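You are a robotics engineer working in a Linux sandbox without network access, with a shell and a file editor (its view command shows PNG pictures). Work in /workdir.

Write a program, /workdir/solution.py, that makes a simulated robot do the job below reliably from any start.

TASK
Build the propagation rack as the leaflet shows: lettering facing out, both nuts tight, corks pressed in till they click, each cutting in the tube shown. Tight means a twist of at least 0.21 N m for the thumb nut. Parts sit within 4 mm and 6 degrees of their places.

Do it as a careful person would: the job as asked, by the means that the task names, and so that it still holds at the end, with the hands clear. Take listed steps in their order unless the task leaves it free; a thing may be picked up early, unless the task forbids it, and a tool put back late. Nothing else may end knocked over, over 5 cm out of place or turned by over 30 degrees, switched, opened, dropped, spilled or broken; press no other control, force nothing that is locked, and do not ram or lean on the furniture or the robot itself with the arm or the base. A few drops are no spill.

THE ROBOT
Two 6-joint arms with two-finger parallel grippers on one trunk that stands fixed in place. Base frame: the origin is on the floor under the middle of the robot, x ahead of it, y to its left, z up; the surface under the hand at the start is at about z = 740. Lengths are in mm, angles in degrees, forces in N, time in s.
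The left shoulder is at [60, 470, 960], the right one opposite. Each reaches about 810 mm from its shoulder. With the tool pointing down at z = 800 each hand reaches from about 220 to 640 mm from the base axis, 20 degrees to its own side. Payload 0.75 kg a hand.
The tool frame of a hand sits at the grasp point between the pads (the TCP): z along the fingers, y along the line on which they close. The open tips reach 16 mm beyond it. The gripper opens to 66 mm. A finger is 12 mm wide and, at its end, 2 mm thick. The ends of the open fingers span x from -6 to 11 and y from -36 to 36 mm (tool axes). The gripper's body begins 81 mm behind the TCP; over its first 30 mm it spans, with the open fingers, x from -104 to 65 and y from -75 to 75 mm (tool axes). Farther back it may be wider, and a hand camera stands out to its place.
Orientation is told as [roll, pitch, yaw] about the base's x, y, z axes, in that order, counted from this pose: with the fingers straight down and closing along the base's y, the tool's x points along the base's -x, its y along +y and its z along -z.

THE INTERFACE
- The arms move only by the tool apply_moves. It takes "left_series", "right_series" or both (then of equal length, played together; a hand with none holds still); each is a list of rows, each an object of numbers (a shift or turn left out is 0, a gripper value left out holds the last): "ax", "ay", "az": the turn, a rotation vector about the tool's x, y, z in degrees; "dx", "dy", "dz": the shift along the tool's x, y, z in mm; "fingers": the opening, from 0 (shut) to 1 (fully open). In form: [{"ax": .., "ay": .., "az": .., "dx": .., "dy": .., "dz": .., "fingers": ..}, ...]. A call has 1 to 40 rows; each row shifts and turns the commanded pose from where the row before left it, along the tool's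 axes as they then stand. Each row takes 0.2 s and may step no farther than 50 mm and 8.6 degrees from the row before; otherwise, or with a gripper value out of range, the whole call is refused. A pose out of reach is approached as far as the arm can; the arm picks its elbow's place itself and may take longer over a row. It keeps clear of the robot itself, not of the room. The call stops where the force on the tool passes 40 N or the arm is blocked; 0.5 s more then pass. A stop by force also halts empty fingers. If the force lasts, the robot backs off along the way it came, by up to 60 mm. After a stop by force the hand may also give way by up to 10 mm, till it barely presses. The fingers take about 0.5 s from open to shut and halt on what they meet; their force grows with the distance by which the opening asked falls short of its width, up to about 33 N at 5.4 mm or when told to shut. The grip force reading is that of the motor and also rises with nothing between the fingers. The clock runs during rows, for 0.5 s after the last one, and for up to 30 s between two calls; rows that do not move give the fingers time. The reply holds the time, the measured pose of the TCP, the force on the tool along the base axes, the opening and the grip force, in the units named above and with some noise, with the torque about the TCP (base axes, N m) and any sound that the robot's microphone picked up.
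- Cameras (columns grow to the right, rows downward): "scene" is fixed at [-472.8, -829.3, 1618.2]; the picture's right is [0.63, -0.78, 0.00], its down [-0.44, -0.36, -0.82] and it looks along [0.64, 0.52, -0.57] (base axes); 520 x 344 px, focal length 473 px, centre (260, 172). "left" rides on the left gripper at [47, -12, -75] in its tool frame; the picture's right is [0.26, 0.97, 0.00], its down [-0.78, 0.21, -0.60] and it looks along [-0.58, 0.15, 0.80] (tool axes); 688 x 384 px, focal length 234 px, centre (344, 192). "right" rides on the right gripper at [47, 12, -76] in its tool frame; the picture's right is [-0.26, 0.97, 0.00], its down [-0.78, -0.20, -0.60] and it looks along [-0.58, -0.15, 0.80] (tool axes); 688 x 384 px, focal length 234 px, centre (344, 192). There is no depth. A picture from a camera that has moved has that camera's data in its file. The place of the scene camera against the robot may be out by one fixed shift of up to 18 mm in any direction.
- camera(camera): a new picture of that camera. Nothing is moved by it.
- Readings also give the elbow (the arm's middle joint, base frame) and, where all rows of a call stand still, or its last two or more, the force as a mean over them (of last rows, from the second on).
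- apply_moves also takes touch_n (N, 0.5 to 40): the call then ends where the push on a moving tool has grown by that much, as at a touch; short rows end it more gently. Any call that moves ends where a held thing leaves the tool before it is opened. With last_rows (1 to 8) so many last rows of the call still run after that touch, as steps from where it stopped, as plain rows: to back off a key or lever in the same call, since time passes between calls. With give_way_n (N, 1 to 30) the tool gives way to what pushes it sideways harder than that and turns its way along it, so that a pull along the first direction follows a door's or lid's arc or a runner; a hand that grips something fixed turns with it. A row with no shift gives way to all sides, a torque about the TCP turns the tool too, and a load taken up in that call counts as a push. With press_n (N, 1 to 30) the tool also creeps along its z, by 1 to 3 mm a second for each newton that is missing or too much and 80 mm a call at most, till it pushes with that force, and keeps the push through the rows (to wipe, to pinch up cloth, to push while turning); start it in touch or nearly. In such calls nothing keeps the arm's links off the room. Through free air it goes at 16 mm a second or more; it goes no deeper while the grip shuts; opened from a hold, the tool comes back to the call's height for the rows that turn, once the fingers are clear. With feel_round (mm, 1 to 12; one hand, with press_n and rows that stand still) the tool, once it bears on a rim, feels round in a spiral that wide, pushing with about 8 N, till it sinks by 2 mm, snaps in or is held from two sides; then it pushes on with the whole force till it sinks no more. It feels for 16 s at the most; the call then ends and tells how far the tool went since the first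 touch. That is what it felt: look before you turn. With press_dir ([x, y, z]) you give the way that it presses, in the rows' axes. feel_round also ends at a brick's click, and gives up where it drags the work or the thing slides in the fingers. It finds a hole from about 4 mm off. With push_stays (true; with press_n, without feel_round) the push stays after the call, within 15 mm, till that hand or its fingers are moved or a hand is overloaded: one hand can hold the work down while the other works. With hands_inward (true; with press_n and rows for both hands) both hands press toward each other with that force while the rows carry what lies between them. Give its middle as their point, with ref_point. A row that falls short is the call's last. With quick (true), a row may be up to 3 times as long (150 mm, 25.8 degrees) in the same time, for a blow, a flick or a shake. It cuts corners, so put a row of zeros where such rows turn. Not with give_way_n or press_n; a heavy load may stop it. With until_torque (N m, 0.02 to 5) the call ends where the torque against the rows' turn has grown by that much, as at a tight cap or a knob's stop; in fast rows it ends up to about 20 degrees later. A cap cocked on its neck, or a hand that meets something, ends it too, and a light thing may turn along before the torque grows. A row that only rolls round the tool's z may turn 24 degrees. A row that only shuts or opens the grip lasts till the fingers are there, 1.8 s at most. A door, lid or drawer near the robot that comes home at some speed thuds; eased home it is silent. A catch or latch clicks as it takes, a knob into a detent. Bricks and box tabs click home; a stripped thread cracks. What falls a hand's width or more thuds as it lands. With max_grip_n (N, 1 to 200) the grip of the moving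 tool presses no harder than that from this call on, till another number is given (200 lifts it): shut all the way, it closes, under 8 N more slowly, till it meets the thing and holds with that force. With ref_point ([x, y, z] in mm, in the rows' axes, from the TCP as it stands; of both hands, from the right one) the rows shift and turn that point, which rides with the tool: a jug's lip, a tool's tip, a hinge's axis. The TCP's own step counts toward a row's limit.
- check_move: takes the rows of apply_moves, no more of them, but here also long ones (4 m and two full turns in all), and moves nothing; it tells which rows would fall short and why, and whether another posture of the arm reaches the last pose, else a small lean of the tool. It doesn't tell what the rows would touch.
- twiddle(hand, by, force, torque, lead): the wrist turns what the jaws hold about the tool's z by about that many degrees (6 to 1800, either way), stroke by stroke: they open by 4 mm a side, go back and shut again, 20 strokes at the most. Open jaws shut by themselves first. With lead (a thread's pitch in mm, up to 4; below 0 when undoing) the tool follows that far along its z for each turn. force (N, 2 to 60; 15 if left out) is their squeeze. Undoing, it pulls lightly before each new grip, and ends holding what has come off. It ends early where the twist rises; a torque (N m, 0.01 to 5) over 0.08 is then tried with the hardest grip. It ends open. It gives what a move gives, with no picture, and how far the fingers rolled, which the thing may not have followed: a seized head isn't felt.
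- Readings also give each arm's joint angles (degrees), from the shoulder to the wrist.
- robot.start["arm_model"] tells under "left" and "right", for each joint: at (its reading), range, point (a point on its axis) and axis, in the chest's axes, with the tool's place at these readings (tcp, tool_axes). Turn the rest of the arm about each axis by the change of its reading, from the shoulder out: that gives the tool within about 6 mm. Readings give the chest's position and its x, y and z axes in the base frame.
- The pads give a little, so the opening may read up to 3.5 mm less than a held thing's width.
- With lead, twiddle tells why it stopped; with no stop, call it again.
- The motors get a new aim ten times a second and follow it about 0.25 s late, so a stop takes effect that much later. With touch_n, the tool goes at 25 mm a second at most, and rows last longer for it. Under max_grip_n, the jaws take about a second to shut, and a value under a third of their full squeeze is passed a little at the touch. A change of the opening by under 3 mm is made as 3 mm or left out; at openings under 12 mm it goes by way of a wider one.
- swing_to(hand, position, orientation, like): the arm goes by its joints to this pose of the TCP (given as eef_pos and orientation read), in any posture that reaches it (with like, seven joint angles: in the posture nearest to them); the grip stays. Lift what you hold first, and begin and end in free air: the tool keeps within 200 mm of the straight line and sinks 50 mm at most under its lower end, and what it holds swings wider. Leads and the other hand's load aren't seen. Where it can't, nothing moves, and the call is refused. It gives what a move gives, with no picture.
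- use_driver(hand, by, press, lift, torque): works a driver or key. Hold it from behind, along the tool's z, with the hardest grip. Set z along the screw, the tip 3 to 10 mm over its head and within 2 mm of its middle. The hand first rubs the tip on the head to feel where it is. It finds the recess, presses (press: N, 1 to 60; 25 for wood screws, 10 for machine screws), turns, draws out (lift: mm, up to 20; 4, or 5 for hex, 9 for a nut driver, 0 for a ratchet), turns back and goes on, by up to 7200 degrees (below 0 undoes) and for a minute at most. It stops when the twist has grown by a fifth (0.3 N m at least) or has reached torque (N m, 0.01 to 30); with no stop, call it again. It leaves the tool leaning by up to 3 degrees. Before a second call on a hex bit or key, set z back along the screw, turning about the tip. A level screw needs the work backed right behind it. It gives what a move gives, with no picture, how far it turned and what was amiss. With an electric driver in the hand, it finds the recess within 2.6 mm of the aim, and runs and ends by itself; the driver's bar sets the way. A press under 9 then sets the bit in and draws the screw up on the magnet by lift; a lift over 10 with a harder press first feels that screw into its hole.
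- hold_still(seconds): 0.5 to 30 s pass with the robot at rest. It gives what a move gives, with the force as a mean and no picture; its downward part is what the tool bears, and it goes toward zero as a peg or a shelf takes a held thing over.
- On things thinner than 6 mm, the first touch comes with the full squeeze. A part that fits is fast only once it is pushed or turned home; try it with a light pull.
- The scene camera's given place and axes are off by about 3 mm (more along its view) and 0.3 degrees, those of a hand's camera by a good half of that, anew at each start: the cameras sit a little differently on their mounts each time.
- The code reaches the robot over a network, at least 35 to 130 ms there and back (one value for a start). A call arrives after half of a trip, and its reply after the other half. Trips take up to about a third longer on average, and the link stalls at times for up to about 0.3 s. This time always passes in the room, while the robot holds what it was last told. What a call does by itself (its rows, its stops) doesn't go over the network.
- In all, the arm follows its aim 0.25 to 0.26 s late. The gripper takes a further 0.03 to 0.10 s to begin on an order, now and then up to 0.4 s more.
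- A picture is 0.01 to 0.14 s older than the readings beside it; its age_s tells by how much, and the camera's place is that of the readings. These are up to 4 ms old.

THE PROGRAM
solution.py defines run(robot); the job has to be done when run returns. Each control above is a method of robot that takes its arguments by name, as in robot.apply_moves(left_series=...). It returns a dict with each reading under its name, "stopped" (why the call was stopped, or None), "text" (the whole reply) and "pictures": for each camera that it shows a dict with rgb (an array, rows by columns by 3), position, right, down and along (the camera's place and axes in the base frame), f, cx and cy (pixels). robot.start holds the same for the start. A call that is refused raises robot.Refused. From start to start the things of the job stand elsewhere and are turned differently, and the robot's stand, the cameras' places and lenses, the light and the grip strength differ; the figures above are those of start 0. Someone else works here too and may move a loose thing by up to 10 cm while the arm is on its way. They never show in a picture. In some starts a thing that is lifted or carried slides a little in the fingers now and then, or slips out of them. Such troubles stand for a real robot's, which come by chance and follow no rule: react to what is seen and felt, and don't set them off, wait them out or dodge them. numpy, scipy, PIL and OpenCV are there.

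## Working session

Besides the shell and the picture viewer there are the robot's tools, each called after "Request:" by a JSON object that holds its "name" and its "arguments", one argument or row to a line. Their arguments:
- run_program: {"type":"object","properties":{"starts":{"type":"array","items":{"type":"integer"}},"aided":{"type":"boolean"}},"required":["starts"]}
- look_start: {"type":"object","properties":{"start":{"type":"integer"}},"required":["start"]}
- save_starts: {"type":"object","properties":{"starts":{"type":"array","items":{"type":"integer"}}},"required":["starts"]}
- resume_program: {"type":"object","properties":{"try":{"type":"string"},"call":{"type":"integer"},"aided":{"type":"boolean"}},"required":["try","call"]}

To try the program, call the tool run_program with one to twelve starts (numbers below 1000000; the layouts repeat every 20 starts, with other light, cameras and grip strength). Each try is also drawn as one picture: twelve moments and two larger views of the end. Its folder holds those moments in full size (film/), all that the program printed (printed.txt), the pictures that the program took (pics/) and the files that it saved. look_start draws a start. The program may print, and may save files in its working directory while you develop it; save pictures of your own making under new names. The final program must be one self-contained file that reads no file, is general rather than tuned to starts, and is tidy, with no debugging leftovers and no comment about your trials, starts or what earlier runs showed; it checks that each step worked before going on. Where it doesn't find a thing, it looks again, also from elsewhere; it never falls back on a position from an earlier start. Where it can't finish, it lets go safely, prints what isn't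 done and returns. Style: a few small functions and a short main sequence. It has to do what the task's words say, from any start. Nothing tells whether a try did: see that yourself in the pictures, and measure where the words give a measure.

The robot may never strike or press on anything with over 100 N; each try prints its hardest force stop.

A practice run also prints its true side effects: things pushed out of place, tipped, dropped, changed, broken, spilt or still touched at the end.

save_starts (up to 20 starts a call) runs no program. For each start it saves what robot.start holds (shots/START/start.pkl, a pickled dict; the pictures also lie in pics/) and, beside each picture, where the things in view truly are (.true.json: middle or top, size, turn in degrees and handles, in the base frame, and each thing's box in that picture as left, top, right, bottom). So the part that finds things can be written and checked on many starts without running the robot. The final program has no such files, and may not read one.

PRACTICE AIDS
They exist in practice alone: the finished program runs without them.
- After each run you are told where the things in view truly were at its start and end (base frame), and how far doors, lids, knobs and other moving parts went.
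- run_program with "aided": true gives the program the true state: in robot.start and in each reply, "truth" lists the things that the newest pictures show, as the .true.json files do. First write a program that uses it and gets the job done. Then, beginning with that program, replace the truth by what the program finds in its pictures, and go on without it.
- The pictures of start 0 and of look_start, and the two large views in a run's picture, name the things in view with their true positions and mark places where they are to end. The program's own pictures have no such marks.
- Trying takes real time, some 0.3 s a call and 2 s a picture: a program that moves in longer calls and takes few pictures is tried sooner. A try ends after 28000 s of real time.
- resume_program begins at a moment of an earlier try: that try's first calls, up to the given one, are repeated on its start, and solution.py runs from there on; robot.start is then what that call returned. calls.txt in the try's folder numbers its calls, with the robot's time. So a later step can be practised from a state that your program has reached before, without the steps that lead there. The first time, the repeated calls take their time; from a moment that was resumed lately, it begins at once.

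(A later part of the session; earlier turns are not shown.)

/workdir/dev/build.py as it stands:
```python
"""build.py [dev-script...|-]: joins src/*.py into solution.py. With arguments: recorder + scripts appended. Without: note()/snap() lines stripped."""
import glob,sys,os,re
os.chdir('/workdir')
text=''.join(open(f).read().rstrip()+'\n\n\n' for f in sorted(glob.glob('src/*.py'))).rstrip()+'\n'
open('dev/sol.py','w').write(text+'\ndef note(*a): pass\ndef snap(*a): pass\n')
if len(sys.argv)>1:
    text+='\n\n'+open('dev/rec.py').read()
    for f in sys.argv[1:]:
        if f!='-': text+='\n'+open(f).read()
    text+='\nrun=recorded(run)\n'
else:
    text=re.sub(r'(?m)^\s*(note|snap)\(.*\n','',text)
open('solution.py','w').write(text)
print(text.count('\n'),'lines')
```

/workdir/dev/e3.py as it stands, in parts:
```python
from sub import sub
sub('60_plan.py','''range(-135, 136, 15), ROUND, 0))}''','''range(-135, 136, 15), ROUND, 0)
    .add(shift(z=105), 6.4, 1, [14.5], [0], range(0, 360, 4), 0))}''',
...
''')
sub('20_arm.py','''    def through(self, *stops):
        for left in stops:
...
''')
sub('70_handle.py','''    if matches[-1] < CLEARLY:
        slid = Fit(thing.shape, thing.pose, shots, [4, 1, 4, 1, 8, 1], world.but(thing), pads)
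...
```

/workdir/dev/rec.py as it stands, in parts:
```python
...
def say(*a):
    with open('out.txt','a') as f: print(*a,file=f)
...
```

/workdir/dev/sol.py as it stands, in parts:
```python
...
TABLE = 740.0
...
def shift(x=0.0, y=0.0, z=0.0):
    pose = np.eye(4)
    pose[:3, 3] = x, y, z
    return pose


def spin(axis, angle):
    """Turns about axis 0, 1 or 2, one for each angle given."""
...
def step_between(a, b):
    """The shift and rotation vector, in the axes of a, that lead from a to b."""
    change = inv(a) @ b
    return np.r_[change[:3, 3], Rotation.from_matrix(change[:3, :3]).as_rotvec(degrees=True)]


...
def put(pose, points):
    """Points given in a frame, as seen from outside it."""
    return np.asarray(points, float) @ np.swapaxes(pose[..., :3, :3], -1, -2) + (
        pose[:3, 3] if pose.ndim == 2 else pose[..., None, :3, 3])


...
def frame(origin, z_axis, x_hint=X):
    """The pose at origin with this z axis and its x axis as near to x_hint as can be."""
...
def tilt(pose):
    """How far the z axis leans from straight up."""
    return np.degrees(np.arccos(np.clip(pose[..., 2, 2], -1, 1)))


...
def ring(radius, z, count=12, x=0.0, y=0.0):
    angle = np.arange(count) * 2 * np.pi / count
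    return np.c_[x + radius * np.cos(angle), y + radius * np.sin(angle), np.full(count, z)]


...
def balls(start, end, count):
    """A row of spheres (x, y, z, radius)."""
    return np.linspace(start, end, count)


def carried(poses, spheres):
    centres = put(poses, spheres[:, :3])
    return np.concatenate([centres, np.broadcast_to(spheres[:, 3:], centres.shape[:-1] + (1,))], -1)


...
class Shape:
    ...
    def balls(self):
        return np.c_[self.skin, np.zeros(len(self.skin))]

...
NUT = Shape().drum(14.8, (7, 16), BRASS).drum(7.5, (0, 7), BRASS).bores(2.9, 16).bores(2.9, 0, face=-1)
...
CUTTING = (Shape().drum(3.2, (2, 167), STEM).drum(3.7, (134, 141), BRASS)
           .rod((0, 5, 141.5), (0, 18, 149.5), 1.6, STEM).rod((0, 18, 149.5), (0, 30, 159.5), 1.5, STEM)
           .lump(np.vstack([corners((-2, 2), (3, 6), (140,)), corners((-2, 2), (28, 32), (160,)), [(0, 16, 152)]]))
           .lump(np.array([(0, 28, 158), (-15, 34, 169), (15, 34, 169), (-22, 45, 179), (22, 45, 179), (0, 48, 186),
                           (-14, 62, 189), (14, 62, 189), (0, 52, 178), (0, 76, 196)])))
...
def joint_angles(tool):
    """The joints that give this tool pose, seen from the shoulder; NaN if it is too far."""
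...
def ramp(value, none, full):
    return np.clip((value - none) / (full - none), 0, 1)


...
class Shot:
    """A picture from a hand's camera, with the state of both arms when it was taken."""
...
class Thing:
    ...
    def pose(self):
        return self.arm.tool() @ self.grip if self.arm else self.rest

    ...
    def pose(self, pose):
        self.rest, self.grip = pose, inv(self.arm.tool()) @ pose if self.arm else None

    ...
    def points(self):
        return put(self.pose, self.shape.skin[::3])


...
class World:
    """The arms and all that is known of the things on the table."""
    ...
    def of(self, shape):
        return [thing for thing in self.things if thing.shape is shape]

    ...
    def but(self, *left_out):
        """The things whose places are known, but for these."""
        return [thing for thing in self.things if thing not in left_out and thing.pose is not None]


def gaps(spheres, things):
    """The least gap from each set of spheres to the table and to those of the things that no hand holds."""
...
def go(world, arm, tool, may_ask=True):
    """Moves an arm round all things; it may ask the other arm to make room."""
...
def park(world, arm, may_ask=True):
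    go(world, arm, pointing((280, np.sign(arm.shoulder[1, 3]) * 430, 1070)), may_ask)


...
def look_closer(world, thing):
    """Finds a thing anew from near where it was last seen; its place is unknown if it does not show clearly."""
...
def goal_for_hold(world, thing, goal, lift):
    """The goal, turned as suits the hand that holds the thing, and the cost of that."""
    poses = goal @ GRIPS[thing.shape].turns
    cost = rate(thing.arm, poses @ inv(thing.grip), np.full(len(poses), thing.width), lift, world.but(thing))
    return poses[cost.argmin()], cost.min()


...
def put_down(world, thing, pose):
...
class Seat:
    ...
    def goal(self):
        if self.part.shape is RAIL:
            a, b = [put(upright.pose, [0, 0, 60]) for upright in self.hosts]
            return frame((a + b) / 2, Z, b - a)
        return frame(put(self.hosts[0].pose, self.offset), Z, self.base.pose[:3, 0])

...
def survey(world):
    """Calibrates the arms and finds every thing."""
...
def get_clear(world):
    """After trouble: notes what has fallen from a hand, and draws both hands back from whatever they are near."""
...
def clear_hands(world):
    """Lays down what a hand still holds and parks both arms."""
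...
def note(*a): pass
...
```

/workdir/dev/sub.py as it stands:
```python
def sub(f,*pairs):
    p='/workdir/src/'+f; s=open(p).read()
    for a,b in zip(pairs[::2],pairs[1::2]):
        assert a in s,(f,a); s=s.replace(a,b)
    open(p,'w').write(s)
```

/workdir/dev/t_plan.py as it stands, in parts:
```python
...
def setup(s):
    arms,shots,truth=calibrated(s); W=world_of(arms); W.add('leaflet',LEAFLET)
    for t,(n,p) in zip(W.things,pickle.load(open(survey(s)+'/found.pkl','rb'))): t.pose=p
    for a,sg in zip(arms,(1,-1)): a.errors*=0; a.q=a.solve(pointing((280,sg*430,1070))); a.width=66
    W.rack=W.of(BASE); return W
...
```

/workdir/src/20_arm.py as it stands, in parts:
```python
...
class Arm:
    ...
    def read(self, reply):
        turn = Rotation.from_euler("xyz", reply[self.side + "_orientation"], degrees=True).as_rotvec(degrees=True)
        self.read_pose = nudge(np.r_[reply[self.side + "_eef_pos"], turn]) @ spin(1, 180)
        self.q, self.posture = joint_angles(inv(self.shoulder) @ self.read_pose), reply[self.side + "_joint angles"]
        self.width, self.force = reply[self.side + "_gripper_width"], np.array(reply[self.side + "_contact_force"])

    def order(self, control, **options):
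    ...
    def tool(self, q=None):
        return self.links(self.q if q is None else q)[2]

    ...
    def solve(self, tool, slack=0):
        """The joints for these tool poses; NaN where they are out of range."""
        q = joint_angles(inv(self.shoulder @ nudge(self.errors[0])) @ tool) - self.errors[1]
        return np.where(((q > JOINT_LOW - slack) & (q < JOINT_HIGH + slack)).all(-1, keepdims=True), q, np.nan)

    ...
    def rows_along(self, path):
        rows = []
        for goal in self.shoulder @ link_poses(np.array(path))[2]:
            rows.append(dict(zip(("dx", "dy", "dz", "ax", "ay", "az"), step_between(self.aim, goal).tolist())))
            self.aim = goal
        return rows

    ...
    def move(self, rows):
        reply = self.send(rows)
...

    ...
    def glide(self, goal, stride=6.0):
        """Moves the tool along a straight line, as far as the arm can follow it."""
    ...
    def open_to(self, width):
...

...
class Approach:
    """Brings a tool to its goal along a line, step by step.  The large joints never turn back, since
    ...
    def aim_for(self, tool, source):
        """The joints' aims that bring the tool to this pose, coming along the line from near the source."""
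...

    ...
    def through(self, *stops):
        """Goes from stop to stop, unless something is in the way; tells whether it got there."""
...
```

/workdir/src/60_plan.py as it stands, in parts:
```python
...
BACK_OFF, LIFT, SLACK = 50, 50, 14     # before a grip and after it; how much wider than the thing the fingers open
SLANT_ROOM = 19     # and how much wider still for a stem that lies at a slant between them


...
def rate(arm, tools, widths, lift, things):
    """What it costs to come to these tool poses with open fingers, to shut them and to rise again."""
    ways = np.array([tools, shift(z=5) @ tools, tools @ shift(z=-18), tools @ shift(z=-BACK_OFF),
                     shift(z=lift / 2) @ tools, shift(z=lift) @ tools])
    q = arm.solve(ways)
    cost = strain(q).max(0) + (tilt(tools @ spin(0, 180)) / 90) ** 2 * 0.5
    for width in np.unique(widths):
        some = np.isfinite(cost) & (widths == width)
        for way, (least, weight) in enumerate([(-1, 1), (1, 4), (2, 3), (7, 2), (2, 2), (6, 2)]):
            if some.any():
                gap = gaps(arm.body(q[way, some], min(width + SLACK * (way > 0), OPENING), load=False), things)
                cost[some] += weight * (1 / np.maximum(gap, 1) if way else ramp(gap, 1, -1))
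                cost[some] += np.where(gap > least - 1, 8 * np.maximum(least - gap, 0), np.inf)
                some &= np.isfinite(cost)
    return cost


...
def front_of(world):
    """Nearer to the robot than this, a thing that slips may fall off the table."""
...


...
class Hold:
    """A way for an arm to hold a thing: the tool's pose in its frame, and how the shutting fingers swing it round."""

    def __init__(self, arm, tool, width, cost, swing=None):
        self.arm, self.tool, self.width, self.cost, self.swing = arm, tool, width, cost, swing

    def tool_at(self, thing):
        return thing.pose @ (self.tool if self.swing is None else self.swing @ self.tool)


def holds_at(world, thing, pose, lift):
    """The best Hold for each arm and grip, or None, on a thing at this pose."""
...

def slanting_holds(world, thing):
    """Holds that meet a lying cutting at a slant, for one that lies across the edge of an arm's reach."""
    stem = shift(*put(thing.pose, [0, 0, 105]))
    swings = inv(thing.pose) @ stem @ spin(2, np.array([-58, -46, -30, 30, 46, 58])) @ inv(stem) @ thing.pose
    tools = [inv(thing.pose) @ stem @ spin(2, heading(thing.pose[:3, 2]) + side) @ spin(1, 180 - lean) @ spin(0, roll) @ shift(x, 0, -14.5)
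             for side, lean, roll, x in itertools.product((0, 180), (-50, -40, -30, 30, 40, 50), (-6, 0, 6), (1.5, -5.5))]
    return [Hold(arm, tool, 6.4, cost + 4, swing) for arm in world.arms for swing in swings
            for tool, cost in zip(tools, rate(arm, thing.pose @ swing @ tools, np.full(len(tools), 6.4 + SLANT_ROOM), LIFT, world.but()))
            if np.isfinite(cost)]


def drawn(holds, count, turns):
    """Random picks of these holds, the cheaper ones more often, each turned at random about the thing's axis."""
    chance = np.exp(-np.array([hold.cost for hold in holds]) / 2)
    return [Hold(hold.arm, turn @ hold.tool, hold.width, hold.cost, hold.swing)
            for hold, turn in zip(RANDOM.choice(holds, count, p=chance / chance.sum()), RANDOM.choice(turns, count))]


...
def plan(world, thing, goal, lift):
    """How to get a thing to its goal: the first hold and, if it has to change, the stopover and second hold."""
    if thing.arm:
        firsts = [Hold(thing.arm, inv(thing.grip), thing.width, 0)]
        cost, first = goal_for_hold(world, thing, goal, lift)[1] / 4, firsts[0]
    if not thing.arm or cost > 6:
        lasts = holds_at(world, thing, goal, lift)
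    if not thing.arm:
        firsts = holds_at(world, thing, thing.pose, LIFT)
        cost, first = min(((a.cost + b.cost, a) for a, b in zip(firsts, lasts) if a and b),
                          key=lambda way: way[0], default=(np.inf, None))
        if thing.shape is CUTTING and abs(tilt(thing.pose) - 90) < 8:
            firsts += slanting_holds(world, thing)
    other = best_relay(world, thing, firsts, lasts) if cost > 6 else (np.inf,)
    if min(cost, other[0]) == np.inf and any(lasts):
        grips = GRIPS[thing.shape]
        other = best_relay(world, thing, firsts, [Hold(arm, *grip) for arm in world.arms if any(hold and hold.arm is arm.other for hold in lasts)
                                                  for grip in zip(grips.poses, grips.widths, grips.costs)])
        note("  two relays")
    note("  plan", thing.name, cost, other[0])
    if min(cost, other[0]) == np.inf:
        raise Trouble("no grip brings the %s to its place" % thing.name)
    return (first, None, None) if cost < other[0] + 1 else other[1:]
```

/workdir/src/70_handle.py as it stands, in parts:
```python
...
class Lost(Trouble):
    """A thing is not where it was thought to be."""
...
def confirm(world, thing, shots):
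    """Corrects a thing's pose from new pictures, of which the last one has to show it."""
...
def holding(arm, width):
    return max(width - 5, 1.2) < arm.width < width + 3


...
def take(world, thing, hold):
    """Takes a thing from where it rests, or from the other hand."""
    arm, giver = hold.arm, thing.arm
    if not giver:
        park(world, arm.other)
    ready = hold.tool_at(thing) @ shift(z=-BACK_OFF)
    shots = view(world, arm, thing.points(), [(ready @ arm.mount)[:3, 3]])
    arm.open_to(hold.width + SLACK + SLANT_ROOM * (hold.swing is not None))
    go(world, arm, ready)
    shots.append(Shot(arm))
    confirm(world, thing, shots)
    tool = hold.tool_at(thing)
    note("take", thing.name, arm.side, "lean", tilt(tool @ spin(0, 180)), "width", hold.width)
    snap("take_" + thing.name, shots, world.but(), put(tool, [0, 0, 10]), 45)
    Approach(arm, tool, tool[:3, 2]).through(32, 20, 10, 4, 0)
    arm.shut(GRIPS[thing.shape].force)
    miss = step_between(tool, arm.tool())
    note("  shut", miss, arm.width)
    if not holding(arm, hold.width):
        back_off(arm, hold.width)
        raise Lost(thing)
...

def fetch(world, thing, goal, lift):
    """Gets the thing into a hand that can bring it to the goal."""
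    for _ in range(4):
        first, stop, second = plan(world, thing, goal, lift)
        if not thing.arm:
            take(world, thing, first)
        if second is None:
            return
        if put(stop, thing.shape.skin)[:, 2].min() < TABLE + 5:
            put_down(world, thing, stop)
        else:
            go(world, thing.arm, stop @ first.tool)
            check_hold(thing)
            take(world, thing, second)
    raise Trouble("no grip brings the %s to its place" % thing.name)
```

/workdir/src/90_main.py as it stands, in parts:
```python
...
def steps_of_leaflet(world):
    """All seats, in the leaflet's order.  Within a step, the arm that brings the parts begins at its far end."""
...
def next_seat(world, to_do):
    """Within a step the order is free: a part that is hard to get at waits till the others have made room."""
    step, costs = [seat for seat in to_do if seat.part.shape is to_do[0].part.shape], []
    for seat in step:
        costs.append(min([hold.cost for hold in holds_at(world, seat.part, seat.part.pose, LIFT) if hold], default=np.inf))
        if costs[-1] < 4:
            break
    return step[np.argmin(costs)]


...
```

```bash
cd /workdir/dev; export OMP_NUM_THREADS=1 OPENBLAS_NUM_THREADS=1; cat > /tmp/e.py <<'E'
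from sub import sub
import re
s=open('../src/60_plan.py').read()
a=s.index('def slanting_holds'); b=s.index('def drawn')
s=s[:a]+'''def cost_to_take(world, thing, pose):
    return min([hold.cost for hold in holds_at(world, thing, pose, LIFT) if hold], default=np.inf)


'''+s[b:]
open('../src/60_plan.py','w').write(s)
sub('60_plan.py','''    """A way for an arm to hold a thing: the tool's pose in its frame, and how the shutting fingers swing it round."""

    def __init__(self, arm, tool, width, cost, swing=None):
        self.arm, self.tool, self.width, self.cost, self.swing = arm, tool, width, cost, swing

    def tool_at(self, thing):
        return thing.pose @ (self.tool if self.swing is None else self.swing @ self.tool)
''','''    """A way for an arm to hold a thing."""

    def __init__(self, arm, tool, width, cost):
        self.arm, self.tool, self.width, self.cost = arm, tool, width, cost      # the tool's pose in the thing's frame
''','hold.width, hold.cost, hold.swing)','hold.width, hold.cost)',
'''        if thing.shape is CUTTING and abs(tilt(thing.pose) - 90) < 8:
            firsts += slanting_holds(world, thing)
''','',
'''SLANT_ROOM = 19     # and how much wider still for a stem that lies at a slant between them
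''','',
'''                cost[some] += weight * (1 / np.maximum(gap, 1) if way else ramp(gap, 1, -1))
                cost[some] += np.where(gap > least - 1, 8 * np.maximum(least - gap, 0), np.inf)
''','''                cost[some] += np.where(gap > least, weight * (1 / np.maximum(gap, 1) if way else ramp(gap, 1, -1)), np.inf)
''')
sub('70_handle.py', '''    ready = hold.tool_at(thing) @ shift(z=-BACK_OFF)''','''    ready = thing.pose @ hold.tool @ shift(z=-BACK_OFF)''',
'''    arm.open_to(hold.width + SLACK + SLANT_ROOM * (hold.swing is not None))''','''    arm.open_to(hold.width + SLACK)''',
'''    tool = hold.tool_at(thing)
''','''    tool = thing.pose @ hold.tool
''',
'''    return max(width - 5, 1.2) < arm.width < width + 3''','''    return max(width - 5, 1.2) < arm.width < width + 3 and arm.squeeze > 2''',
'''def fetch(world, thing, goal, lift):
    """Gets the thing into a hand that can bring it to the goal."""
''','''def rakes(world, cutting):
    """The ways to draw a lying cutting sideways: their cost, the arm, the tool's path and the cutting's shift."""
    things, stem = world.but(cutting), frame([*put(cutting.pose, [0, 0, 100])[:2], TABLE], Z, cutting.pose[:3, 2])
    for behind, length in itertools.product(stem @ spin(2, np.array([90, -90])), (50, 70, 90)):
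        moves = np.array([shift(*-part * behind[:3, 0]) for part in np.linspace(0, length + 14, 9)])
        ends = shift(*14 * behind[:3, 0], ) @ moves[2:] @ cutting.pose
        if ends[-1, 0, 3] > front_of(world) and gaps(carried(shift(z=5) @ ends, CUTTING.balls()), things).min() > 0:
            cost = cost_to_take(world, cutting, ends[-1])
            for arm, lean in itertools.product(world.arms, (0, 20, 30, 40)):
                tools = moves @ behind @ shift(17) @ spin(1, 180 - lean) @ shift(-7, 0, -17)
                yield cost + rate(arm, shift(z=2) @ tools, np.full(9, 36), LIFT, things).max() / 4, arm, tools, ends[-1]


def rake(world, cutting):
    """Draws a lying cutting to where it is easier to get at, with the fingertips set down behind its stem."""
    now = cost_to_take(world, cutting, cutting.pose)
    cost, arm, tools, end = min(rakes(world, cutting) if now > 4 else (), key=lambda way: way[0], default=[np.inf] * 4)
    note("  rake", now, cost)
    if cost < now:
        park(world, arm.other)
        arm.open_to(36 + SLACK)
        go(world, arm, shift(z=40) @ tools[0])
        confirm(world, cutting, [Shot(arm)])
        way = Approach(arm, tools[0], -Z, (7, 0, 17))
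        way.through(25, 12, 5, 0, -3)
        arm.move(arm.rows_along([way.aim_for(*shift(z=-3) @ pair) for pair in zip(tools[1:], tools)]) + [{}])
        note("  raked", step_between(tools[-1], arm.tool()), arm.force)
        arm.glide(shift(z=LIFT) @ arm.tool())
        cutting.pose = end
        raise Lost(cutting)


def fetch(world, thing, goal, lift):
    """Gets the thing into a hand that can bring it to the goal."""
    if thing.shape is CUTTING and not thing.arm and thing.points()[:, 2].mean() < TABLE + 14:
        rake(world, thing)
''')
sub('20_arm.py','''        self.width, self.force = reply[self.side + "_gripper_width"], np.array(reply[self.side + "_contact_force"])
''','''        self.width, self.squeeze = reply[self.side + "_gripper_width"], reply[self.side + "_gripper_force"]
        self.force = np.array(reply[self.side + "_contact_force"])
''')
sub('90_main.py','''min([hold.cost for hold in holds_at(world, seat.part, seat.part.pose, LIFT) if hold], default=np.inf)''','cost_to_take(world, seat.part, seat.part.pose)')
E
PYTHONPATH=.:$PYTHONPATH python3 /tmp/e.py; python3 build.py -; cat > t_g14.py <<'E'
from t_plan import *
import t_plan; t_plan.LOG=[]
for s in map(int,sys.argv[1:]):
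  W=setup(s); todo=steps_of_leaflet(W); L=[]
  for seat in todo:
    if seat.part.shape is CUTTING and tilt(seat.part.pose)>30: L.append(seat.part)
    else: seat.part.pose=seat.goal(); W.rack.append(seat.part)
  for p in L:
    p.pose=shift(z=max(0,TABLE-put(p.pose,p.shape.skin[:100])[:,2].min()))@p.pose; t=time.process_time()
    now=cost_to_take(W,p,p.pose); print(s,p.name,p.points().mean(0),round(tilt(p.pose)),round(now,1))
    if now>4:
      for c,a,T,e in sorted(rakes(W,p),key=lambda w:w[0])[:5]: print('  ',round(c,1),a.side,tilt(T[0]@spin(0,180)).round(),(e-p.pose)[:3,3],cost_to_take(W,p,e).round(1),a.solve(T[[0,-1]]).round())
      print(time.process_time()-t)
E
python3 t_g14.py 14 1 2 4 6 8 9 11 12 13 17
```

```text
2131 lines
14 green cutting [ 734.79 -385.74  745.37] 90 infTraceback (most recent call last):
  File "/workdir/dev/t_g14.py", line 12, in <module>
    for c,a,T,e in sorted(rakes(W,p),key=lambda w:w[0])[:5]: print('  ',round(c,1),a.side,tilt(T[0]@spin(0,180)).round(),(e-p.pose)[:3,3],cost_to_take(W,p,e).round(1),a.solve(T[[0,-1]]).round())
                                                                                                                                          ^^^^^^^^^^^^^^^^^^^^^^^^^
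AttributeError: 'float' object has no attribute 'round'
```

```bash
cd /workdir/dev; export OMP_NUM_THREADS=1 OPENBLAS_NUM_THREADS=1; cat > /tmp/e.py <<'E'
from sub import sub
sub('70_handle.py','''        moves = np.array([shift(*-part * behind[:3, 0]) for part in np.linspace(0, length + 14, 9)])
        ends = shift(*14 * behind[:3, 0], ) @ moves[2:] @ cutting.pose
''','''        moves = np.array([shift(*-part * behind[:3, 0]) for part in np.linspace(-12, length, 9)])
        ends = moves[2:] @ cutting.pose
''','''behind @ shift(17) @ spin''','''behind @ shift(5) @ spin''','''the tool's path and the cutting's shift."""''','''the tool's path and where the cutting ends."""''')
E
PYTHONPATH=.:$PYTHONPATH python3 /tmp/e.py; python3 build.py -; sed -i 's/cost_to_take(W,p,e).round(1)/np.round(cost_to_take(W,p,e),1)/' t_g14.py; python3 t_g14.py 14 1 2 4 6 8 9 11 12 13 17
```

```text
2131 lines
14 green cutting [ 734.79 -385.74  745.37] 90 inf
   inf left 0.0 [49.34  8.09  0.  ] inf [[nan nan nan nan nan nan]
 [nan nan nan nan nan nan]]
   inf left 20.0 [49.34  8.09  0.  ] inf [[nan nan nan nan nan nan]
 [nan nan nan nan nan nan]]
   inf left 30.0 [49.34  8.09  0.  ] inf [[nan nan nan nan nan nan]
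 [nan nan nan nan nan nan]]
   inf left 40.0 [49.34  8.09  0.  ] inf [[nan nan nan nan nan nan]
 [nan nan nan nan nan nan]]
   inf right 0.0 [49.34  8.09  0.  ] inf [[nan nan nan nan nan nan]
 [nan nan nan nan nan nan]]
0.3908548009999999
1 green cutting [ 339.6  -285.45  755.96] 97 2.6
2 purple cutting [ 295.49 -287.75  761.88] 77 0.8
4 pink cutting [ 562.37 -251.44  756.69] 83 1.3
4 purple cutting [ 575.75 -318.31  749.17] 96 6.7
0.08268580499999967
6 white cutting [ 494.46 -523.78  744.88] 90 2.8
8 pink cutting [ 434.15 -244.3   761.91] 77 2.5
8 white cutting [ 489.46 -556.4   745.85] 90 2.5
8 purple cutting [ 479.19 -375.4   752.05] 85 1.7
9 green cutting [ 275.92 -275.35  744.11] 90 2.9
11 green cutting [ 340.49 -344.69  750.16] 94 1.9
12 white cutting [ 467.47 -523.16  745.58] 90 2.3
13 white cutting [ 445.91 -574.15  745.37] 90 2.4
17 green cutting [ 360.7  -218.7   760.99] 78 1.2
```

```bash
cd /workdir/dev; export OMP_NUM_THREADS=1 OPENBLAS_NUM_THREADS=1; cat > t_tmp.py <<'E'
from t_plan import *
import t_plan; t_plan.LOG=[]
W=setup(14); todo=steps_of_leaflet(W)
for seat in todo:
    if seat.part.name=='green cutting': p=seat.part
    else: seat.part.pose=seat.goal(); W.rack.append(seat.part)
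for c,a,T,e in rakes(W,p):
    if a.side=='right' and e[0,3]<p.pose[0,3]:
        print(c,tilt(T[0]@spin(0,180)).round(),(e-p.pose)[:3,3],cost_to_take(W,p,e),rate(a,shift(z=2)@T,np.full(9,36),50,W.but(p)).round(1),joint_angles(inv(a.shoulder)@T[0]).round())
for d in range(0,130,10): print(d,cost_to_take(W,p,shift(-d)@p.pose),gaps(carried(shift(-d,0,5)@p.pose,CUTTING.balls()),W.but(p)))
E
python3 t_tmp.py
```

```text
inf 0.0 [-49.34  -8.09   0.  ] 4.2311564183237635 [inf inf inf inf inf inf inf inf inf] [ 8. nan nan nan nan nan]
inf 20.0 [-49.34  -8.09   0.  ] 4.2311564183237635 [inf inf inf inf inf inf 2.2 1.8 1.6] [ 7. nan nan nan nan nan]
inf 30.0 [-49.34  -8.09   0.  ] 4.2311564183237635 [inf inf 2.2 1.9 1.7 1.6 1.5 1.5 1.5] [ 7. 73. 29.  1. 48. -3.]
inf 40.0 [-49.34  -8.09   0.  ] 4.2311564183237635 [2.1 2.  2.  1.9 1.9 2.  2.  2.1 inf] [ 7. 64. 52.  3. 25. -5.]
inf 0.0 [-69.08 -11.33   0.  ] 3.9520758157905282 [inf inf inf inf inf inf inf inf inf] [ 8. nan nan nan nan nan]
inf 20.0 [-69.08 -11.33   0.  ] 3.9520758157905282 [inf inf inf inf 2.6 1.9 1.6 1.4 1.3] [ 7. nan nan nan nan nan]
inf 30.0 [-69.08 -11.33   0.  ] 3.9520758157905282 [inf 2.5 2.  1.7 1.6 1.5 1.5 1.5 1.5] [ 7. 73. 29.  1. 48. -3.]
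inf 40.0 [-69.08 -11.33   0.  ] 3.9520758157905282 [2.1 2.  1.9 1.9 2.  2.  inf inf inf] [ 7. 64. 52.  3. 25. -5.]
inf 0.0 [-88.81 -14.57   0.  ] 3.300257742757497 [inf inf inf inf inf inf inf inf inf] [ 8. nan nan nan nan nan]
inf 20.0 [-88.81 -14.57   0.  ] 3.300257742757497 [inf inf inf inf 1.9 1.6 1.4 1.3 1.2] [ 7. nan nan nan nan nan]
inf 30.0 [-88.81 -14.57   0.  ] 3.300257742757497 [inf 2.4 1.9 1.6 1.5 1.5 1.5 1.5 1.5] [ 7. 73. 29.  1. 48. -3.]
inf 40.0 [-88.81 -14.57   0.  ] 3.300257742757497 [2.1 2.  1.9 2.  2.  inf inf inf inf] [ 7. 64. 52.  3. 25. -5.]
0 inf 4.853340722779876
10 inf 4.853340722779876
20 inf 4.853340722779876
30 5.1322722250614765 4.853340722779876
40 4.542919422077006 4.853340722779876
50 4.241036064492299 4.853340722779876
60 4.0653668158083205 4.853340722779876
70 3.956286078875152 4.853340722779876
80 3.886398160960651 4.853340722779876
90 3.3557997044056687 4.853340722779876
100 2.933569004049126 2.10081527615257
110 2.697506559107583 2.0416974129795555
120 2.555053588043057 1.9825795498066547
```

```bash
cd /workdir/dev; export OMP_NUM_THREADS=1 OPENBLAS_NUM_THREADS=1; cat > /tmp/e.py <<'E'
from sub import sub
sub('70_handle.py','''(50, 70, 90)):''','''(50, 75, 100)):''','''world.arms, (0, 20, 30, 40)):''','''world.arms, (0, 25, 35, 42)):''',
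'''spin(1, 180 - lean) @ shift(-7, 0, -17)''','''spin(1, 180 - lean * np.linspace(1, 0.5, 9)) @ shift(-7, 0, -17)''')
E
PYTHONPATH=.:$PYTHONPATH python3 /tmp/e.py; python3 build.py -; python3 t_g14.py 14 4; sed -i '$d' t_tmp.py; cat >> t_tmp.py <<'E'
for d in (60,75,100):
    P=shift(-d)@p.pose
    for h in sorted([h for h in holds_at(W,p,P,50) if h],key=lambda h:h.cost)[:3]: T=P@h.tool; print(d,h.cost,'roll',np.degrees(np.arcsin(T[2,1])).round(),'lean',tilt(T@spin(0,180)).round(),h.tool[:3,3],h.arm.solve(T))
E
python3 t_tmp.py | tail -9
```

```text
2131 lines
14 green cutting [ 734.79 -385.74  745.37] 90 inf
   3.4 right 42.0 [-98.68 -16.19   0.  ] 2.9 [[ 7. 63. 55.  4. 21. -6.]
 [ 7. 49. 74.  1. 36. -3.]]
   3.5 right 35.0 [-98.68 -16.19   0.  ] 2.9 [[ 7. 67. 43.  2. 35. -3.]
 [ 7. 51. 69.  1. 42. -3.]]
   4.5 right 42.0 [-74.01 -12.14   0.  ] 3.9 [[ 7. 63. 55.  4. 21. -6.]
 [ 7. 54. 64.  1. 41. -3.]]
   4.5 right 35.0 [-74.01 -12.14   0.  ] 3.9 [[ 7. 67. 43.  2. 35. -3.]
 [ 7. 56. 59.  1. 47. -3.]]
   4.8 right 42.0 [-49.34  -8.09   0.  ] 4.2 [[ 7. 63. 55.  4. 21. -6.]
 [ 7. 60. 52.  1. 47. -3.]]
0.5254079459999998
4 pink cutting [ 562.37 -251.44  756.69] 83 1.3
4 purple cutting [ 575.75 -318.31  749.17] 96 6.7
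0.09488698899999992
3.496932346380361 35.0 [-98.68 -16.19   0.  ] 2.900925768149213 [2.4 2.  1.8 1.6 1.5 1.4 1.3 1.3 1.2] [ 7. 67. 43.  2. 35. -3.]
3.4465198808541038 42.0 [-98.68 -16.19   0.  ] 2.900925768149213 [2.2 2.  1.8 1.6 1.5 1.4 1.3 1.3 1.2] [ 7. 63. 55.  4. 21. -6.]
60 4.0653668158083205 roll -17.0 lean 17.0 [-10.25  10.25 107.  ] [  8.75  58.12  55.37   0.4   49.66 -90.77]
60 4.066022398957311 roll 17.0 lean 17.0 [-10.25  10.25 103.  ] [ 8.34 58.13 55.35  0.55 49.67 88.74]
75 3.9175333270782677 roll -17.0 lean 17.0 [-10.25  10.25 107.  ] [  8.99  54.72  62.32   0.33  46.11 -90.5 ]
75 3.917896052779255 roll 17.0 lean 17.0 [-10.25  10.25 103.  ] [ 8.57 54.72 62.3   0.49 46.12 88.98]
100 2.933569004049126 roll -2.0 lean 2.0 [-12.56   7.25 107.  ] [  9.41  61.45  46.73   0.15  69.96 -89.96]
100 2.9338154476167344 roll 2.0 lean 2.0 [-12.56   7.25 103.  ] [ 9.01 61.46 46.73  0.16 69.96 89.63]
100 3.7177334342634194 roll 2.0 lean 15.0 [-12.58   7.26 106.82] [ 14.51  62.95  45.04 -15.73  72.19 100.29]
```

```bash
cd /workdir; cat > dev/x_nut.py <<'E'
def run(robot):
    W=World(robot); survey(W); todo=steps_of_leaflet(W); nut=W.of(NUT)[0]
    def tell(tag): say(tag,nut.points().mean(0),'tilt',tilt(nut.pose),nut.margin)
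    def spot(flip):
        P=np.array([shift(x,y,TABLE) for x in range(int(front_of(W)),520,15) for y in range(-260,261,20)])
        P=P[np.argsort(-gaps(carried(shift(z=45)@P,np.array([[0,0,0,0.]])),W.but(nut))+abs(P[:,1,3])/100)]
        P=[p for p in P if gaps(carried(p,np.c_[np.vstack([ring(45,12),ring(20,12)]),np.zeros(24)]),W.but(nut))>11][0]
        return P@shift(z=16)@spin(0,180) if flip else P
    for flip in (1,0):
        goal=spot(flip); say('GOAL',goal[:3,3])
        for k in range(4):
            try:
                fetch(W,nut,goal,30); put_down(W,nut,goal_for_hold(W,nut,goal,30)[0]); break
            except Trouble as e:
                say('TROUBLE',e); get_clear(W)
                if not nut.arm: look_closer(W,nut)
        nut.pose=shift(*nut.pose[:2,3]+[14,-9],TABLE)@(spin(0,0) if flip else shift(z=16)@spin(0,180))
        look_closer(W,nut); tell('SEEN after flip=%d'%flip)
    clear_hands(W)
E
python3 dev/build.py dev/x_nut.py
```

```text
2151 lines
```

Request:
{"name": "run_program", "arguments": {
  "starts": [219,220,221,223,226,230]
}}

```text
start 219: the program ran to its end; ended at 112 s after 77 calls; force stops 0; side effects: none; picture: runs/039_start219/film.png
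truly, at the start (base frame, mm): rack base middle [451.0, -181.0, 753.0], turned -80.0 degrees; rack rail middle [304.0, -193.0, 746.0], turned -91.0 degrees; name plate middle [335.0, 155.0, 770.0], turned -90.0 degrees; rack upright middle [597.0, 191.0, 748.0], turned -147.0 degrees; rack upright middle [495.0, 105.0, 798.0], turned -90.0 degrees; rooting tube middle [370.0, -416.0, 804.0], turned -90.0 degrees; green cutting middle [490.0, -528.0, 845.0], turned -90.0 degrees; rooting tube middle [370.0, -472.0, 804.0], turned -90.0 degrees; pink cutting middle [490.0, -416.0, 845.0], turned -90.0 degrees; rooting tube middle [370.0, -528.0, 804.0], turned -90.0 degrees; white cutting middle [490.0, -584.0, 845.0], turned -90.0 degrees; rooting tube middle [370.0, -584.0, 804.0], turned -90.0 degrees; purple cutting middle [490.0, -472.0, 845.0], turned -90.0 degrees; thumb nut middle [437.0, 164.0, 757.0], turned -73.0 degrees; thumb nut middle [439.0, 234.0, 757.0], turned 99.0 degrees; bored cork middle [385.0, 236.0, 760.0], turned -90.0 degrees
truly, at the end (base frame, mm): rack base middle [451.0, -181.0, 753.0], turned -80.0 degrees; rack rail middle [304.0, -193.0, 746.0], turned -91.0 degrees; name plate middle [335.0, 155.0, 770.0], turned -90.0 degrees; rack upright middle [597.0, 191.0, 748.0], turned -147.0 degrees; rack upright middle [495.0, 105.0, 798.0], turned -90.0 degrees; rooting tube middle [370.0, -416.0, 804.0], turned -90.0 degrees; green cutting middle [490.0, -528.0, 845.0], turned -90.0 degrees; rooting tube middle [370.0, -472.0, 804.0], turned -90.0 degrees; pink cutting middle [490.0, -416.0, 845.0], turned -90.0 degrees; rooting tube middle [370.0, -528.0, 804.0], turned -90.0 degrees; white cutting middle [490.0, -584.0, 845.0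], turned -90.0 degrees; rooting tube middle [370.0, -584.0, 804.0], turned -90.0 degrees; purple cutting middle [490.0, -472.0, 845.0], turned -90.0 degrees; thumb nut middle [437.0, 164.0, 757.0], turned -73.0 degrees; thumb nut middle [439.0, 234.0, 757.0], turned 99.0 degrees; bored cork middle [385.0, 236.0, 760.0], turned -90.0 degrees
Traceback (most recent call last):
  File "solution.py", line 2086, in outer
    try: run(REC)
         ~~~^^^^^
  File "solution.py", line 2140, in run
    goal=spot(flip); say('GOAL',goal[:3,3])
  File "solution.py", line 2137, in spot
    P=[p for p in P if gaps(carried(p,np.c_[np.vstack([ring(45,12),ring(20,12)]),np.zeros(24)]),W.but(nut))>11][0]
      ~~~~~~~~~~~~~~~~~~~~~~~~~~~~~~~~~~~~~~~~~~~~~~~~~~~~~~~~~~~~~~~~~~~~~~~~~~~~~~~~~~~~~~~~~~~~~~~~~~~~~~~~~^^^
IndexError: list index out of range

start 220: the program ran to its end; ended at 543 s after 265 calls; force stops 0; side effects: none; picture: runs/039_start220/film.png
truly, at the start (base frame, mm): rack base middle [401.0, -90.0, 753.0], turned -86.0 degrees; rack rail middle [258.0, -56.0, 746.0], turned -96.0 degrees; name plate middle [285.0, 255.0, 770.0], turned -90.0 degrees; rack upright middle [445.0, 305.0, 798.0], turned -90.0 degrees; rack upright middle [445.0, 205.0, 798.0], turned -90.0 degrees; rooting tube middle [305.0, -326.0, 804.0], turned -90.0 degrees; green cutting middle [426.0, -437.0, 845.0], turned -90.0 degrees; rooting tube middle [306.0, -382.0, 804.0], turned -90.0 degrees; pink cutting middle [425.0, -325.0, 845.0], turned -90.0 degrees; rooting tube middle [306.0, -438.0, 804.0], turned -90.0 degrees; white cutting middle [426.0, -493.0, 845.0], turned -90.0 degrees; rooting tube middle [306.0, -494.0, 804.0], turned -90.0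 degrees; purple cutting middle [425.0, -381.0, 845.0], turned -90.0 degrees; thumb nut middle [388.0, 263.0, 757.0], turned -89.0 degrees; thumb nut middle [268.0, 181.0, 757.0], turned -69.0 degrees; bored cork middle [335.0, 336.0, 760.0], turned -90.0 degrees
truly, at the end (base frame, mm): rack base middle [401.0, -90.0, 753.0], turned -86.0 degrees; rack rail middle [258.0, -56.0, 746.0], turned -96.0 degrees; name plate middle [285.0, 255.0, 770.0], turned -90.0 degrees; rack upright middle [445.0, 305.0, 798.0], turned -90.0 degrees; rack upright middle [445.0, 205.0, 798.0], turned -90.0 degrees; rooting tube middle [305.0, -326.0, 804.0], turned -90.0 degrees; green cutting middle [426.0, -437.0, 845.0], turned -90.0 degrees; rooting tube middle [306.0, -382.0, 804.0], turned -90.0 degrees; pink cutting middle [425.0, -325.0, 845.0], turned -90.0 degrees; rooting tube middle [306.0, -438.0, 804.0], turned -90.0 degrees; white cutting middle [426.0, -493.0, 845.0], turned -90.0 degrees; rooting tube middle [306.0, -494.0, 804.0], turned -90.0 degrees; purple cutting middle [425.0, -381.0, 845.0], turned -90.0 degrees; thumb nut middle [513.0, -64.0, 748.0], turned 152.0 degrees; thumb nut middle [268.0, 181.0, 757.0], turned -69.0 degrees; bored cork middle [335.0, 336.0, 760.0], turned -90.0 degrees

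start 221: the program ran to its end; ended at 513 s after 265 calls; force stops 0; side effects: none; picture: runs/039_start221/film.png
truly, at the start (base frame, mm): rack base middle [444.0, -90.0, 753.0], turned -90.0 degrees; rack rail middle [320.0, -103.0, 746.0], turned -91.0 degrees; name plate middle [335.0, 255.0, 770.0], turned -90.0 degrees; rack upright middle [495.0, 305.0, 798.0], turned -90.0 degrees; rack upright middle [495.0, 205.0, 798.0], turned -90.0 degrees; rooting tube middle [370.0, -316.0, 804.0], turned -90.0 degrees; green cutting middle [351.0, -282.0, 786.0], turned 156.0 degrees; rooting tube middle [370.0, -372.0, 804.0], turned -90.0 degrees; pink cutting middle [490.0, -316.0, 845.0], turned -90.0 degrees; rooting tube middle [370.0, -428.0, 804.0], turned -90.0 degrees; white cutting middle [490.0, -484.0, 845.0], turned -90.0 degrees; rooting tube middle [370.0, -484.0, 804.0], turned -90.0 degrees; purple cutting middle [490.0, -372.0, 845.0], turned -90.0 degrees; thumb nut middle [438.0, 300.0, 757.0], turned -90.0 degrees; thumb nut middle [438.0, 210.0, 757.0], turned -90.0 degrees; bored cork middle [385.0, 336.0, 760.0], turned -90.0 degrees
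truly, at the end (base frame, mm): rack base middle [444.0, -90.0, 753.0], turned -90.0 degrees; rack rail middle [320.0, -103.0, 746.0], turned -91.0 degrees; name plate middle [336.0, 253.0, 770.0], turned -90.0 degrees; rack upright middle [496.0, 302.0, 798.0], turned -90.0 degrees; rack upright middle [496.0, 201.0, 798.0], turned -90.0 degrees; rooting tube middle [370.0, -316.0, 804.0], turned -90.0 degrees; green cutting middle [351.0, -282.0, 786.0], turned 156.0 degrees; rooting tube middle [370.0, -372.0, 804.0], turned -90.0 degrees; pink cutting middle [490.0, -316.0, 845.0], turned -90.0 degrees; rooting tube middle [370.0, -428.0, 804.0], turned -90.0 degrees; white cutting middle [490.0, -484.0, 845.0], turned -90.0 degrees; rooting tube middle [370.0, -484.0, 804.0], turned -90.0 degrees; purple cutting middle [490.0, -372.0, 845.0], turned -90.0 degrees; thumb nut middle [439.0, 298.0, 757.0], turned -90.0 degrees; thumb nut middle [269.0, 106.0, 748.0], turned 1.0 degrees; bored cork middle [386.0, 334.0, 760.0], turned -90.0 degrees

start 223: the program ran to its end; ended at 110 s after 77 calls; force stops 0; side effects: none; picture: runs/039_start223/film.png
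truly, at the start (base frame, mm): rack base middle [458.0, -40.0, 753.0], turned -84.0 degrees; rack rail middle [320.0, -35.0, 746.0], turned -94.0 degrees; name plate middle [335.0, 305.0, 770.0], turned -90.0 degrees; rack upright middle [589.0, 387.0, 748.0], turned -5.0 degrees; rack upright middle [495.0, 255.0, 798.0], turned -90.0 degrees; rooting tube middle [330.0, -279.0, 804.0], turned -86.0 degrees; green cutting middle [458.0, -381.0, 845.0], turned -86.0 degrees; rooting tube middle [334.0, -335.0, 804.0], turned -86.0 degrees; pink cutting middle [449.0, -270.0, 845.0], turned -86.0 degrees; rooting tube middle [338.0, -391.0, 804.0], turned -86.0 degrees; white cutting middle [462.0, -437.0, 845.0], turned -86.0 degrees; rooting tube middle [343.0, -447.0, 804.0], turned -86.0 degrees; purple cutting middle [453.0, -326.0, 845.0], turned -86.0 degrees; thumb nut middle [438.0, 350.0, 757.0], turned -90.0 degrees; thumb nut middle [438.0, 260.0, 757.0], turned -90.0 degrees; bored cork middle [385.0, 386.0, 760.0], turned -90.0 degrees
truly, at the end (base frame, mm): rack base middle [458.0, -40.0, 753.0], turned -84.0 degrees; rack rail middle [320.0, -35.0, 746.0], turned -94.0 degrees; name plate middle [335.0, 305.0, 770.0], turned -90.0 degrees; rack upright middle [589.0, 387.0, 748.0], turned -5.0 degrees; rack upright middle [495.0, 255.0, 798.0], turned -90.0 degrees; rooting tube middle [330.0, -279.0, 804.0], turned -86.0 degrees; green cutting middle [458.0, -381.0, 845.0], turned -86.0 degrees; rooting tube middle [334.0, -335.0, 804.0], turned -86.0 degrees; pink cutting middle [449.0, -270.0, 845.0], turned -86.0 degrees; rooting tube middle [338.0, -391.0, 804.0], turned -86.0 degrees; white cutting middle [462.0, -437.0, 845.0], turned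 -86.0 degrees; rooting tube middle [343.0, -447.0, 804.0], turned -86.0 degrees; purple cutting middle [453.0, -326.0, 845.0], turned -86.0 degrees; thumb nut middle [438.0, 350.0, 757.0], turned -90.0 degrees; thumb nut middle [438.0, 260.0, 757.0], turned -90.0 degrees; bored cork middle [385.0, 386.0, 760.0], turned -90.0 degrees
Traceback (most recent call last):
  File "solution.py", line 2086, in outer
    try: run(REC)
         ~~~^^^^^
  File "solution.py", line 2140, in run
    goal=spot(flip); say('GOAL',goal[:3,3])
  File "solution.py", line 2137, in spot
    P=[p for p in P if gaps(carried(p,np.c_[np.vstack([ring(45,12),ring(20,12)]),np.zeros(24)]),W.but(nut))>11][0]
      ~~~~~~~~~~~~~~~~~~~~~~~~~~~~~~~~~~~~~~~~~~~~~~~~~~~~~~~~~~~~~~~~~~~~~~~~~~~~~~~~~~~~~~~~~~~~~~~~~~~~~~~~~^^^
IndexError: list index out of range

start 226: the program ran to its end; ended at 252 s after 138 calls; force stops 0; side effects: pr nut0 is still touched; picture: runs/039_start226/film.png
truly, at the start (base frame, mm): rack base middle [441.0, -41.0, 753.0], turned -82.0 degrees; rack rail middle [321.0, -46.0, 746.0], turned -90.0 degrees; name plate middle [335.0, 305.0, 770.0], turned -90.0 degrees; rack upright middle [495.0, 355.0, 798.0], turned -90.0 degrees; rack upright middle [495.0, 255.0, 798.0], turned -90.0 degrees; rooting tube middle [354.0, -277.0, 804.0], turned -87.0 degrees; green cutting middle [478.0, -383.0, 845.0], turned -87.0 degrees; rooting tube middle [356.0, -333.0, 804.0], turned -87.0 degrees; pink cutting middle [473.0, -271.0, 845.0], turned -87.0 degrees; rooting tube middle [359.0, -389.0, 804.0], turned -87.0 degrees; white cutting middle [484.0, -497.0, 759.0], turned 119.0 degrees; rooting tube middle [361.0, -445.0, 804.0], turned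 -87.0 degrees; purple cutting middle [476.0, -327.0, 845.0], turned -87.0 degrees; thumb nut middle [438.0, 350.0, 757.0], turned -90.0 degrees; thumb nut middle [438.0, 260.0, 757.0], turned -90.0 degrees; bored cork middle [385.0, 386.0, 760.0], turned -90.0 degrees
truly, at the end (base frame, mm): rack base middle [441.0, -41.0, 753.0], turned -82.0 degrees; rack rail middle [321.0, -46.0, 746.0], turned -90.0 degrees; name plate middle [335.0, 305.0, 770.0], turned -90.0 degrees; rack upright middle [495.0, 355.0, 798.0], turned -90.0 degrees; rack upright middle [495.0, 255.0, 798.0], turned -90.0 degrees; rooting tube middle [354.0, -277.0, 804.0], turned -87.0 degrees; green cutting middle [478.0, -383.0, 845.0], turned -87.0 degrees; rooting tube middle [356.0, -333.0, 804.0], turned -87.0 degrees; pink cutting middle [473.0, -271.0, 845.0], turned -87.0 degrees; rooting tube middle [359.0, -389.0, 804.0], turned -87.0 degrees; white cutting middle [484.0, -497.0, 759.0], turned 119.0 degrees; rooting tube middle [361.0, -445.0, 804.0], turned -87.0 degrees; purple cutting middle [476.0, -327.0, 845.0], turned -87.0 degrees; thumb nut middle [409.0, -85.0, 974.0], turned 172.0 degrees; thumb nut middle [438.0, 260.0, 757.0], turned -90.0 degrees; bored cork middle [385.0, 386.0, 760.0], turned -90.0 degrees
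le "solution.py", line 2086, in outer
    try: run(REC)
         ~~~^^^^^
  File "solution.py", line 2148, in run
    look_closer(W,nut); tell('SEEN after flip=%d'%flip)
    ~~~~~~~~~~~^^^^^^^
  File "solution.py", line 1320, in look_closer
    thing.pose = None
    ^^^^^^^^^^
  File "solution.py", line 696, in pose
    self.rest, self.grip = pose, inv(self.arm.tool()) @ pose if self.arm else None
                                 ~~~~~~~~~~~~~~~~~~~~~^~~~~~
ValueError: matmul: Input operand 1 does not have enough dimensions (has 0, gufunc core with signature (n?,k),(k,m?)->(n?,m?) requires 1)

start 230: the program ran to its end; ended at 504 s after 260 calls; force stops 0; side effects: none; picture: runs/039_start230/film.png
truly, at the start (base frame, mm): rack base middle [420.0, -40.0, 753.0], turned 92.0 degrees; rack rail middle [289.0, -75.0, 746.0], turned 78.0 degrees; name plate middle [285.0, 255.0, 770.0], turned -90.0 degrees; rack upright middle [445.0, 305.0, 798.0], turned -90.0 degrees; rack upright middle [445.0, 205.0, 798.0], turned -90.0 degrees; rooting tube middle [292.0, -327.0, 804.0], turned -87.0 degrees; green cutting middle [417.0, -433.0, 845.0], turned -87.0 degrees; rooting tube middle [295.0, -383.0, 804.0], turned -87.0 degrees; pink cutting middle [412.0, -321.0, 845.0], turned -87.0 degrees; rooting tube middle [298.0, -439.0, 804.0], turned -87.0 degrees; white cutting middle [420.0, -489.0, 845.0], turned -87.0 degrees; rooting tube middle [300.0, -495.0, 804.0], turned -87.0 degrees; purple cutting middle [414.0, -377.0, 845.0], turned -87.0 degrees; thumb nut middle [384.0, 320.0, 757.0], turned -4.0 degrees; thumb nut middle [388.0, 210.0, 757.0], turned -90.0 degrees; bored cork middle [335.0, 336.0, 760.0], turned -90.0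 degrees
truly, at the end (base frame, mm): rack base middle [420.0, -40.0, 753.0], turned 92.0 degrees; rack rail middle [286.0, -75.0, 746.0], turned 78.0 degrees; name plate middle [285.0, 255.0, 770.0], turned -90.0 degrees; rack upright middle [445.0, 305.0, 798.0], turned -90.0 degrees; rack upright middle [445.0, 205.0, 798.0], turned -90.0 degrees; rooting tube middle [292.0, -327.0, 804.0], turned -87.0 degrees; green cutting middle [417.0, -433.0, 845.0], turned -87.0 degrees; rooting tube middle [295.0, -383.0, 804.0], turned -87.0 degrees; pink cutting middle [412.0, -321.0, 845.0], turned -87.0 degrees; rooting tube middle [298.0, -439.0, 804.0], turned -87.0 degrees; white cutting middle [420.0, -489.0, 845.0], turned -87.0 degrees; rooting tube middle [300.0, -495.0, 804.0], turned -87.0 degrees; purple cutting middle [414.0, -377.0, 845.0], turned -87.0 degrees; thumb nut middle [384.0, 320.0, 757.0], turned -4.0 degrees; thumb nut middle [509.0, -262.0, 748.0], turned -102.0 degrees; bored cork middle [335.0, 336.0, 760.0], turned -90.0 degrees
```

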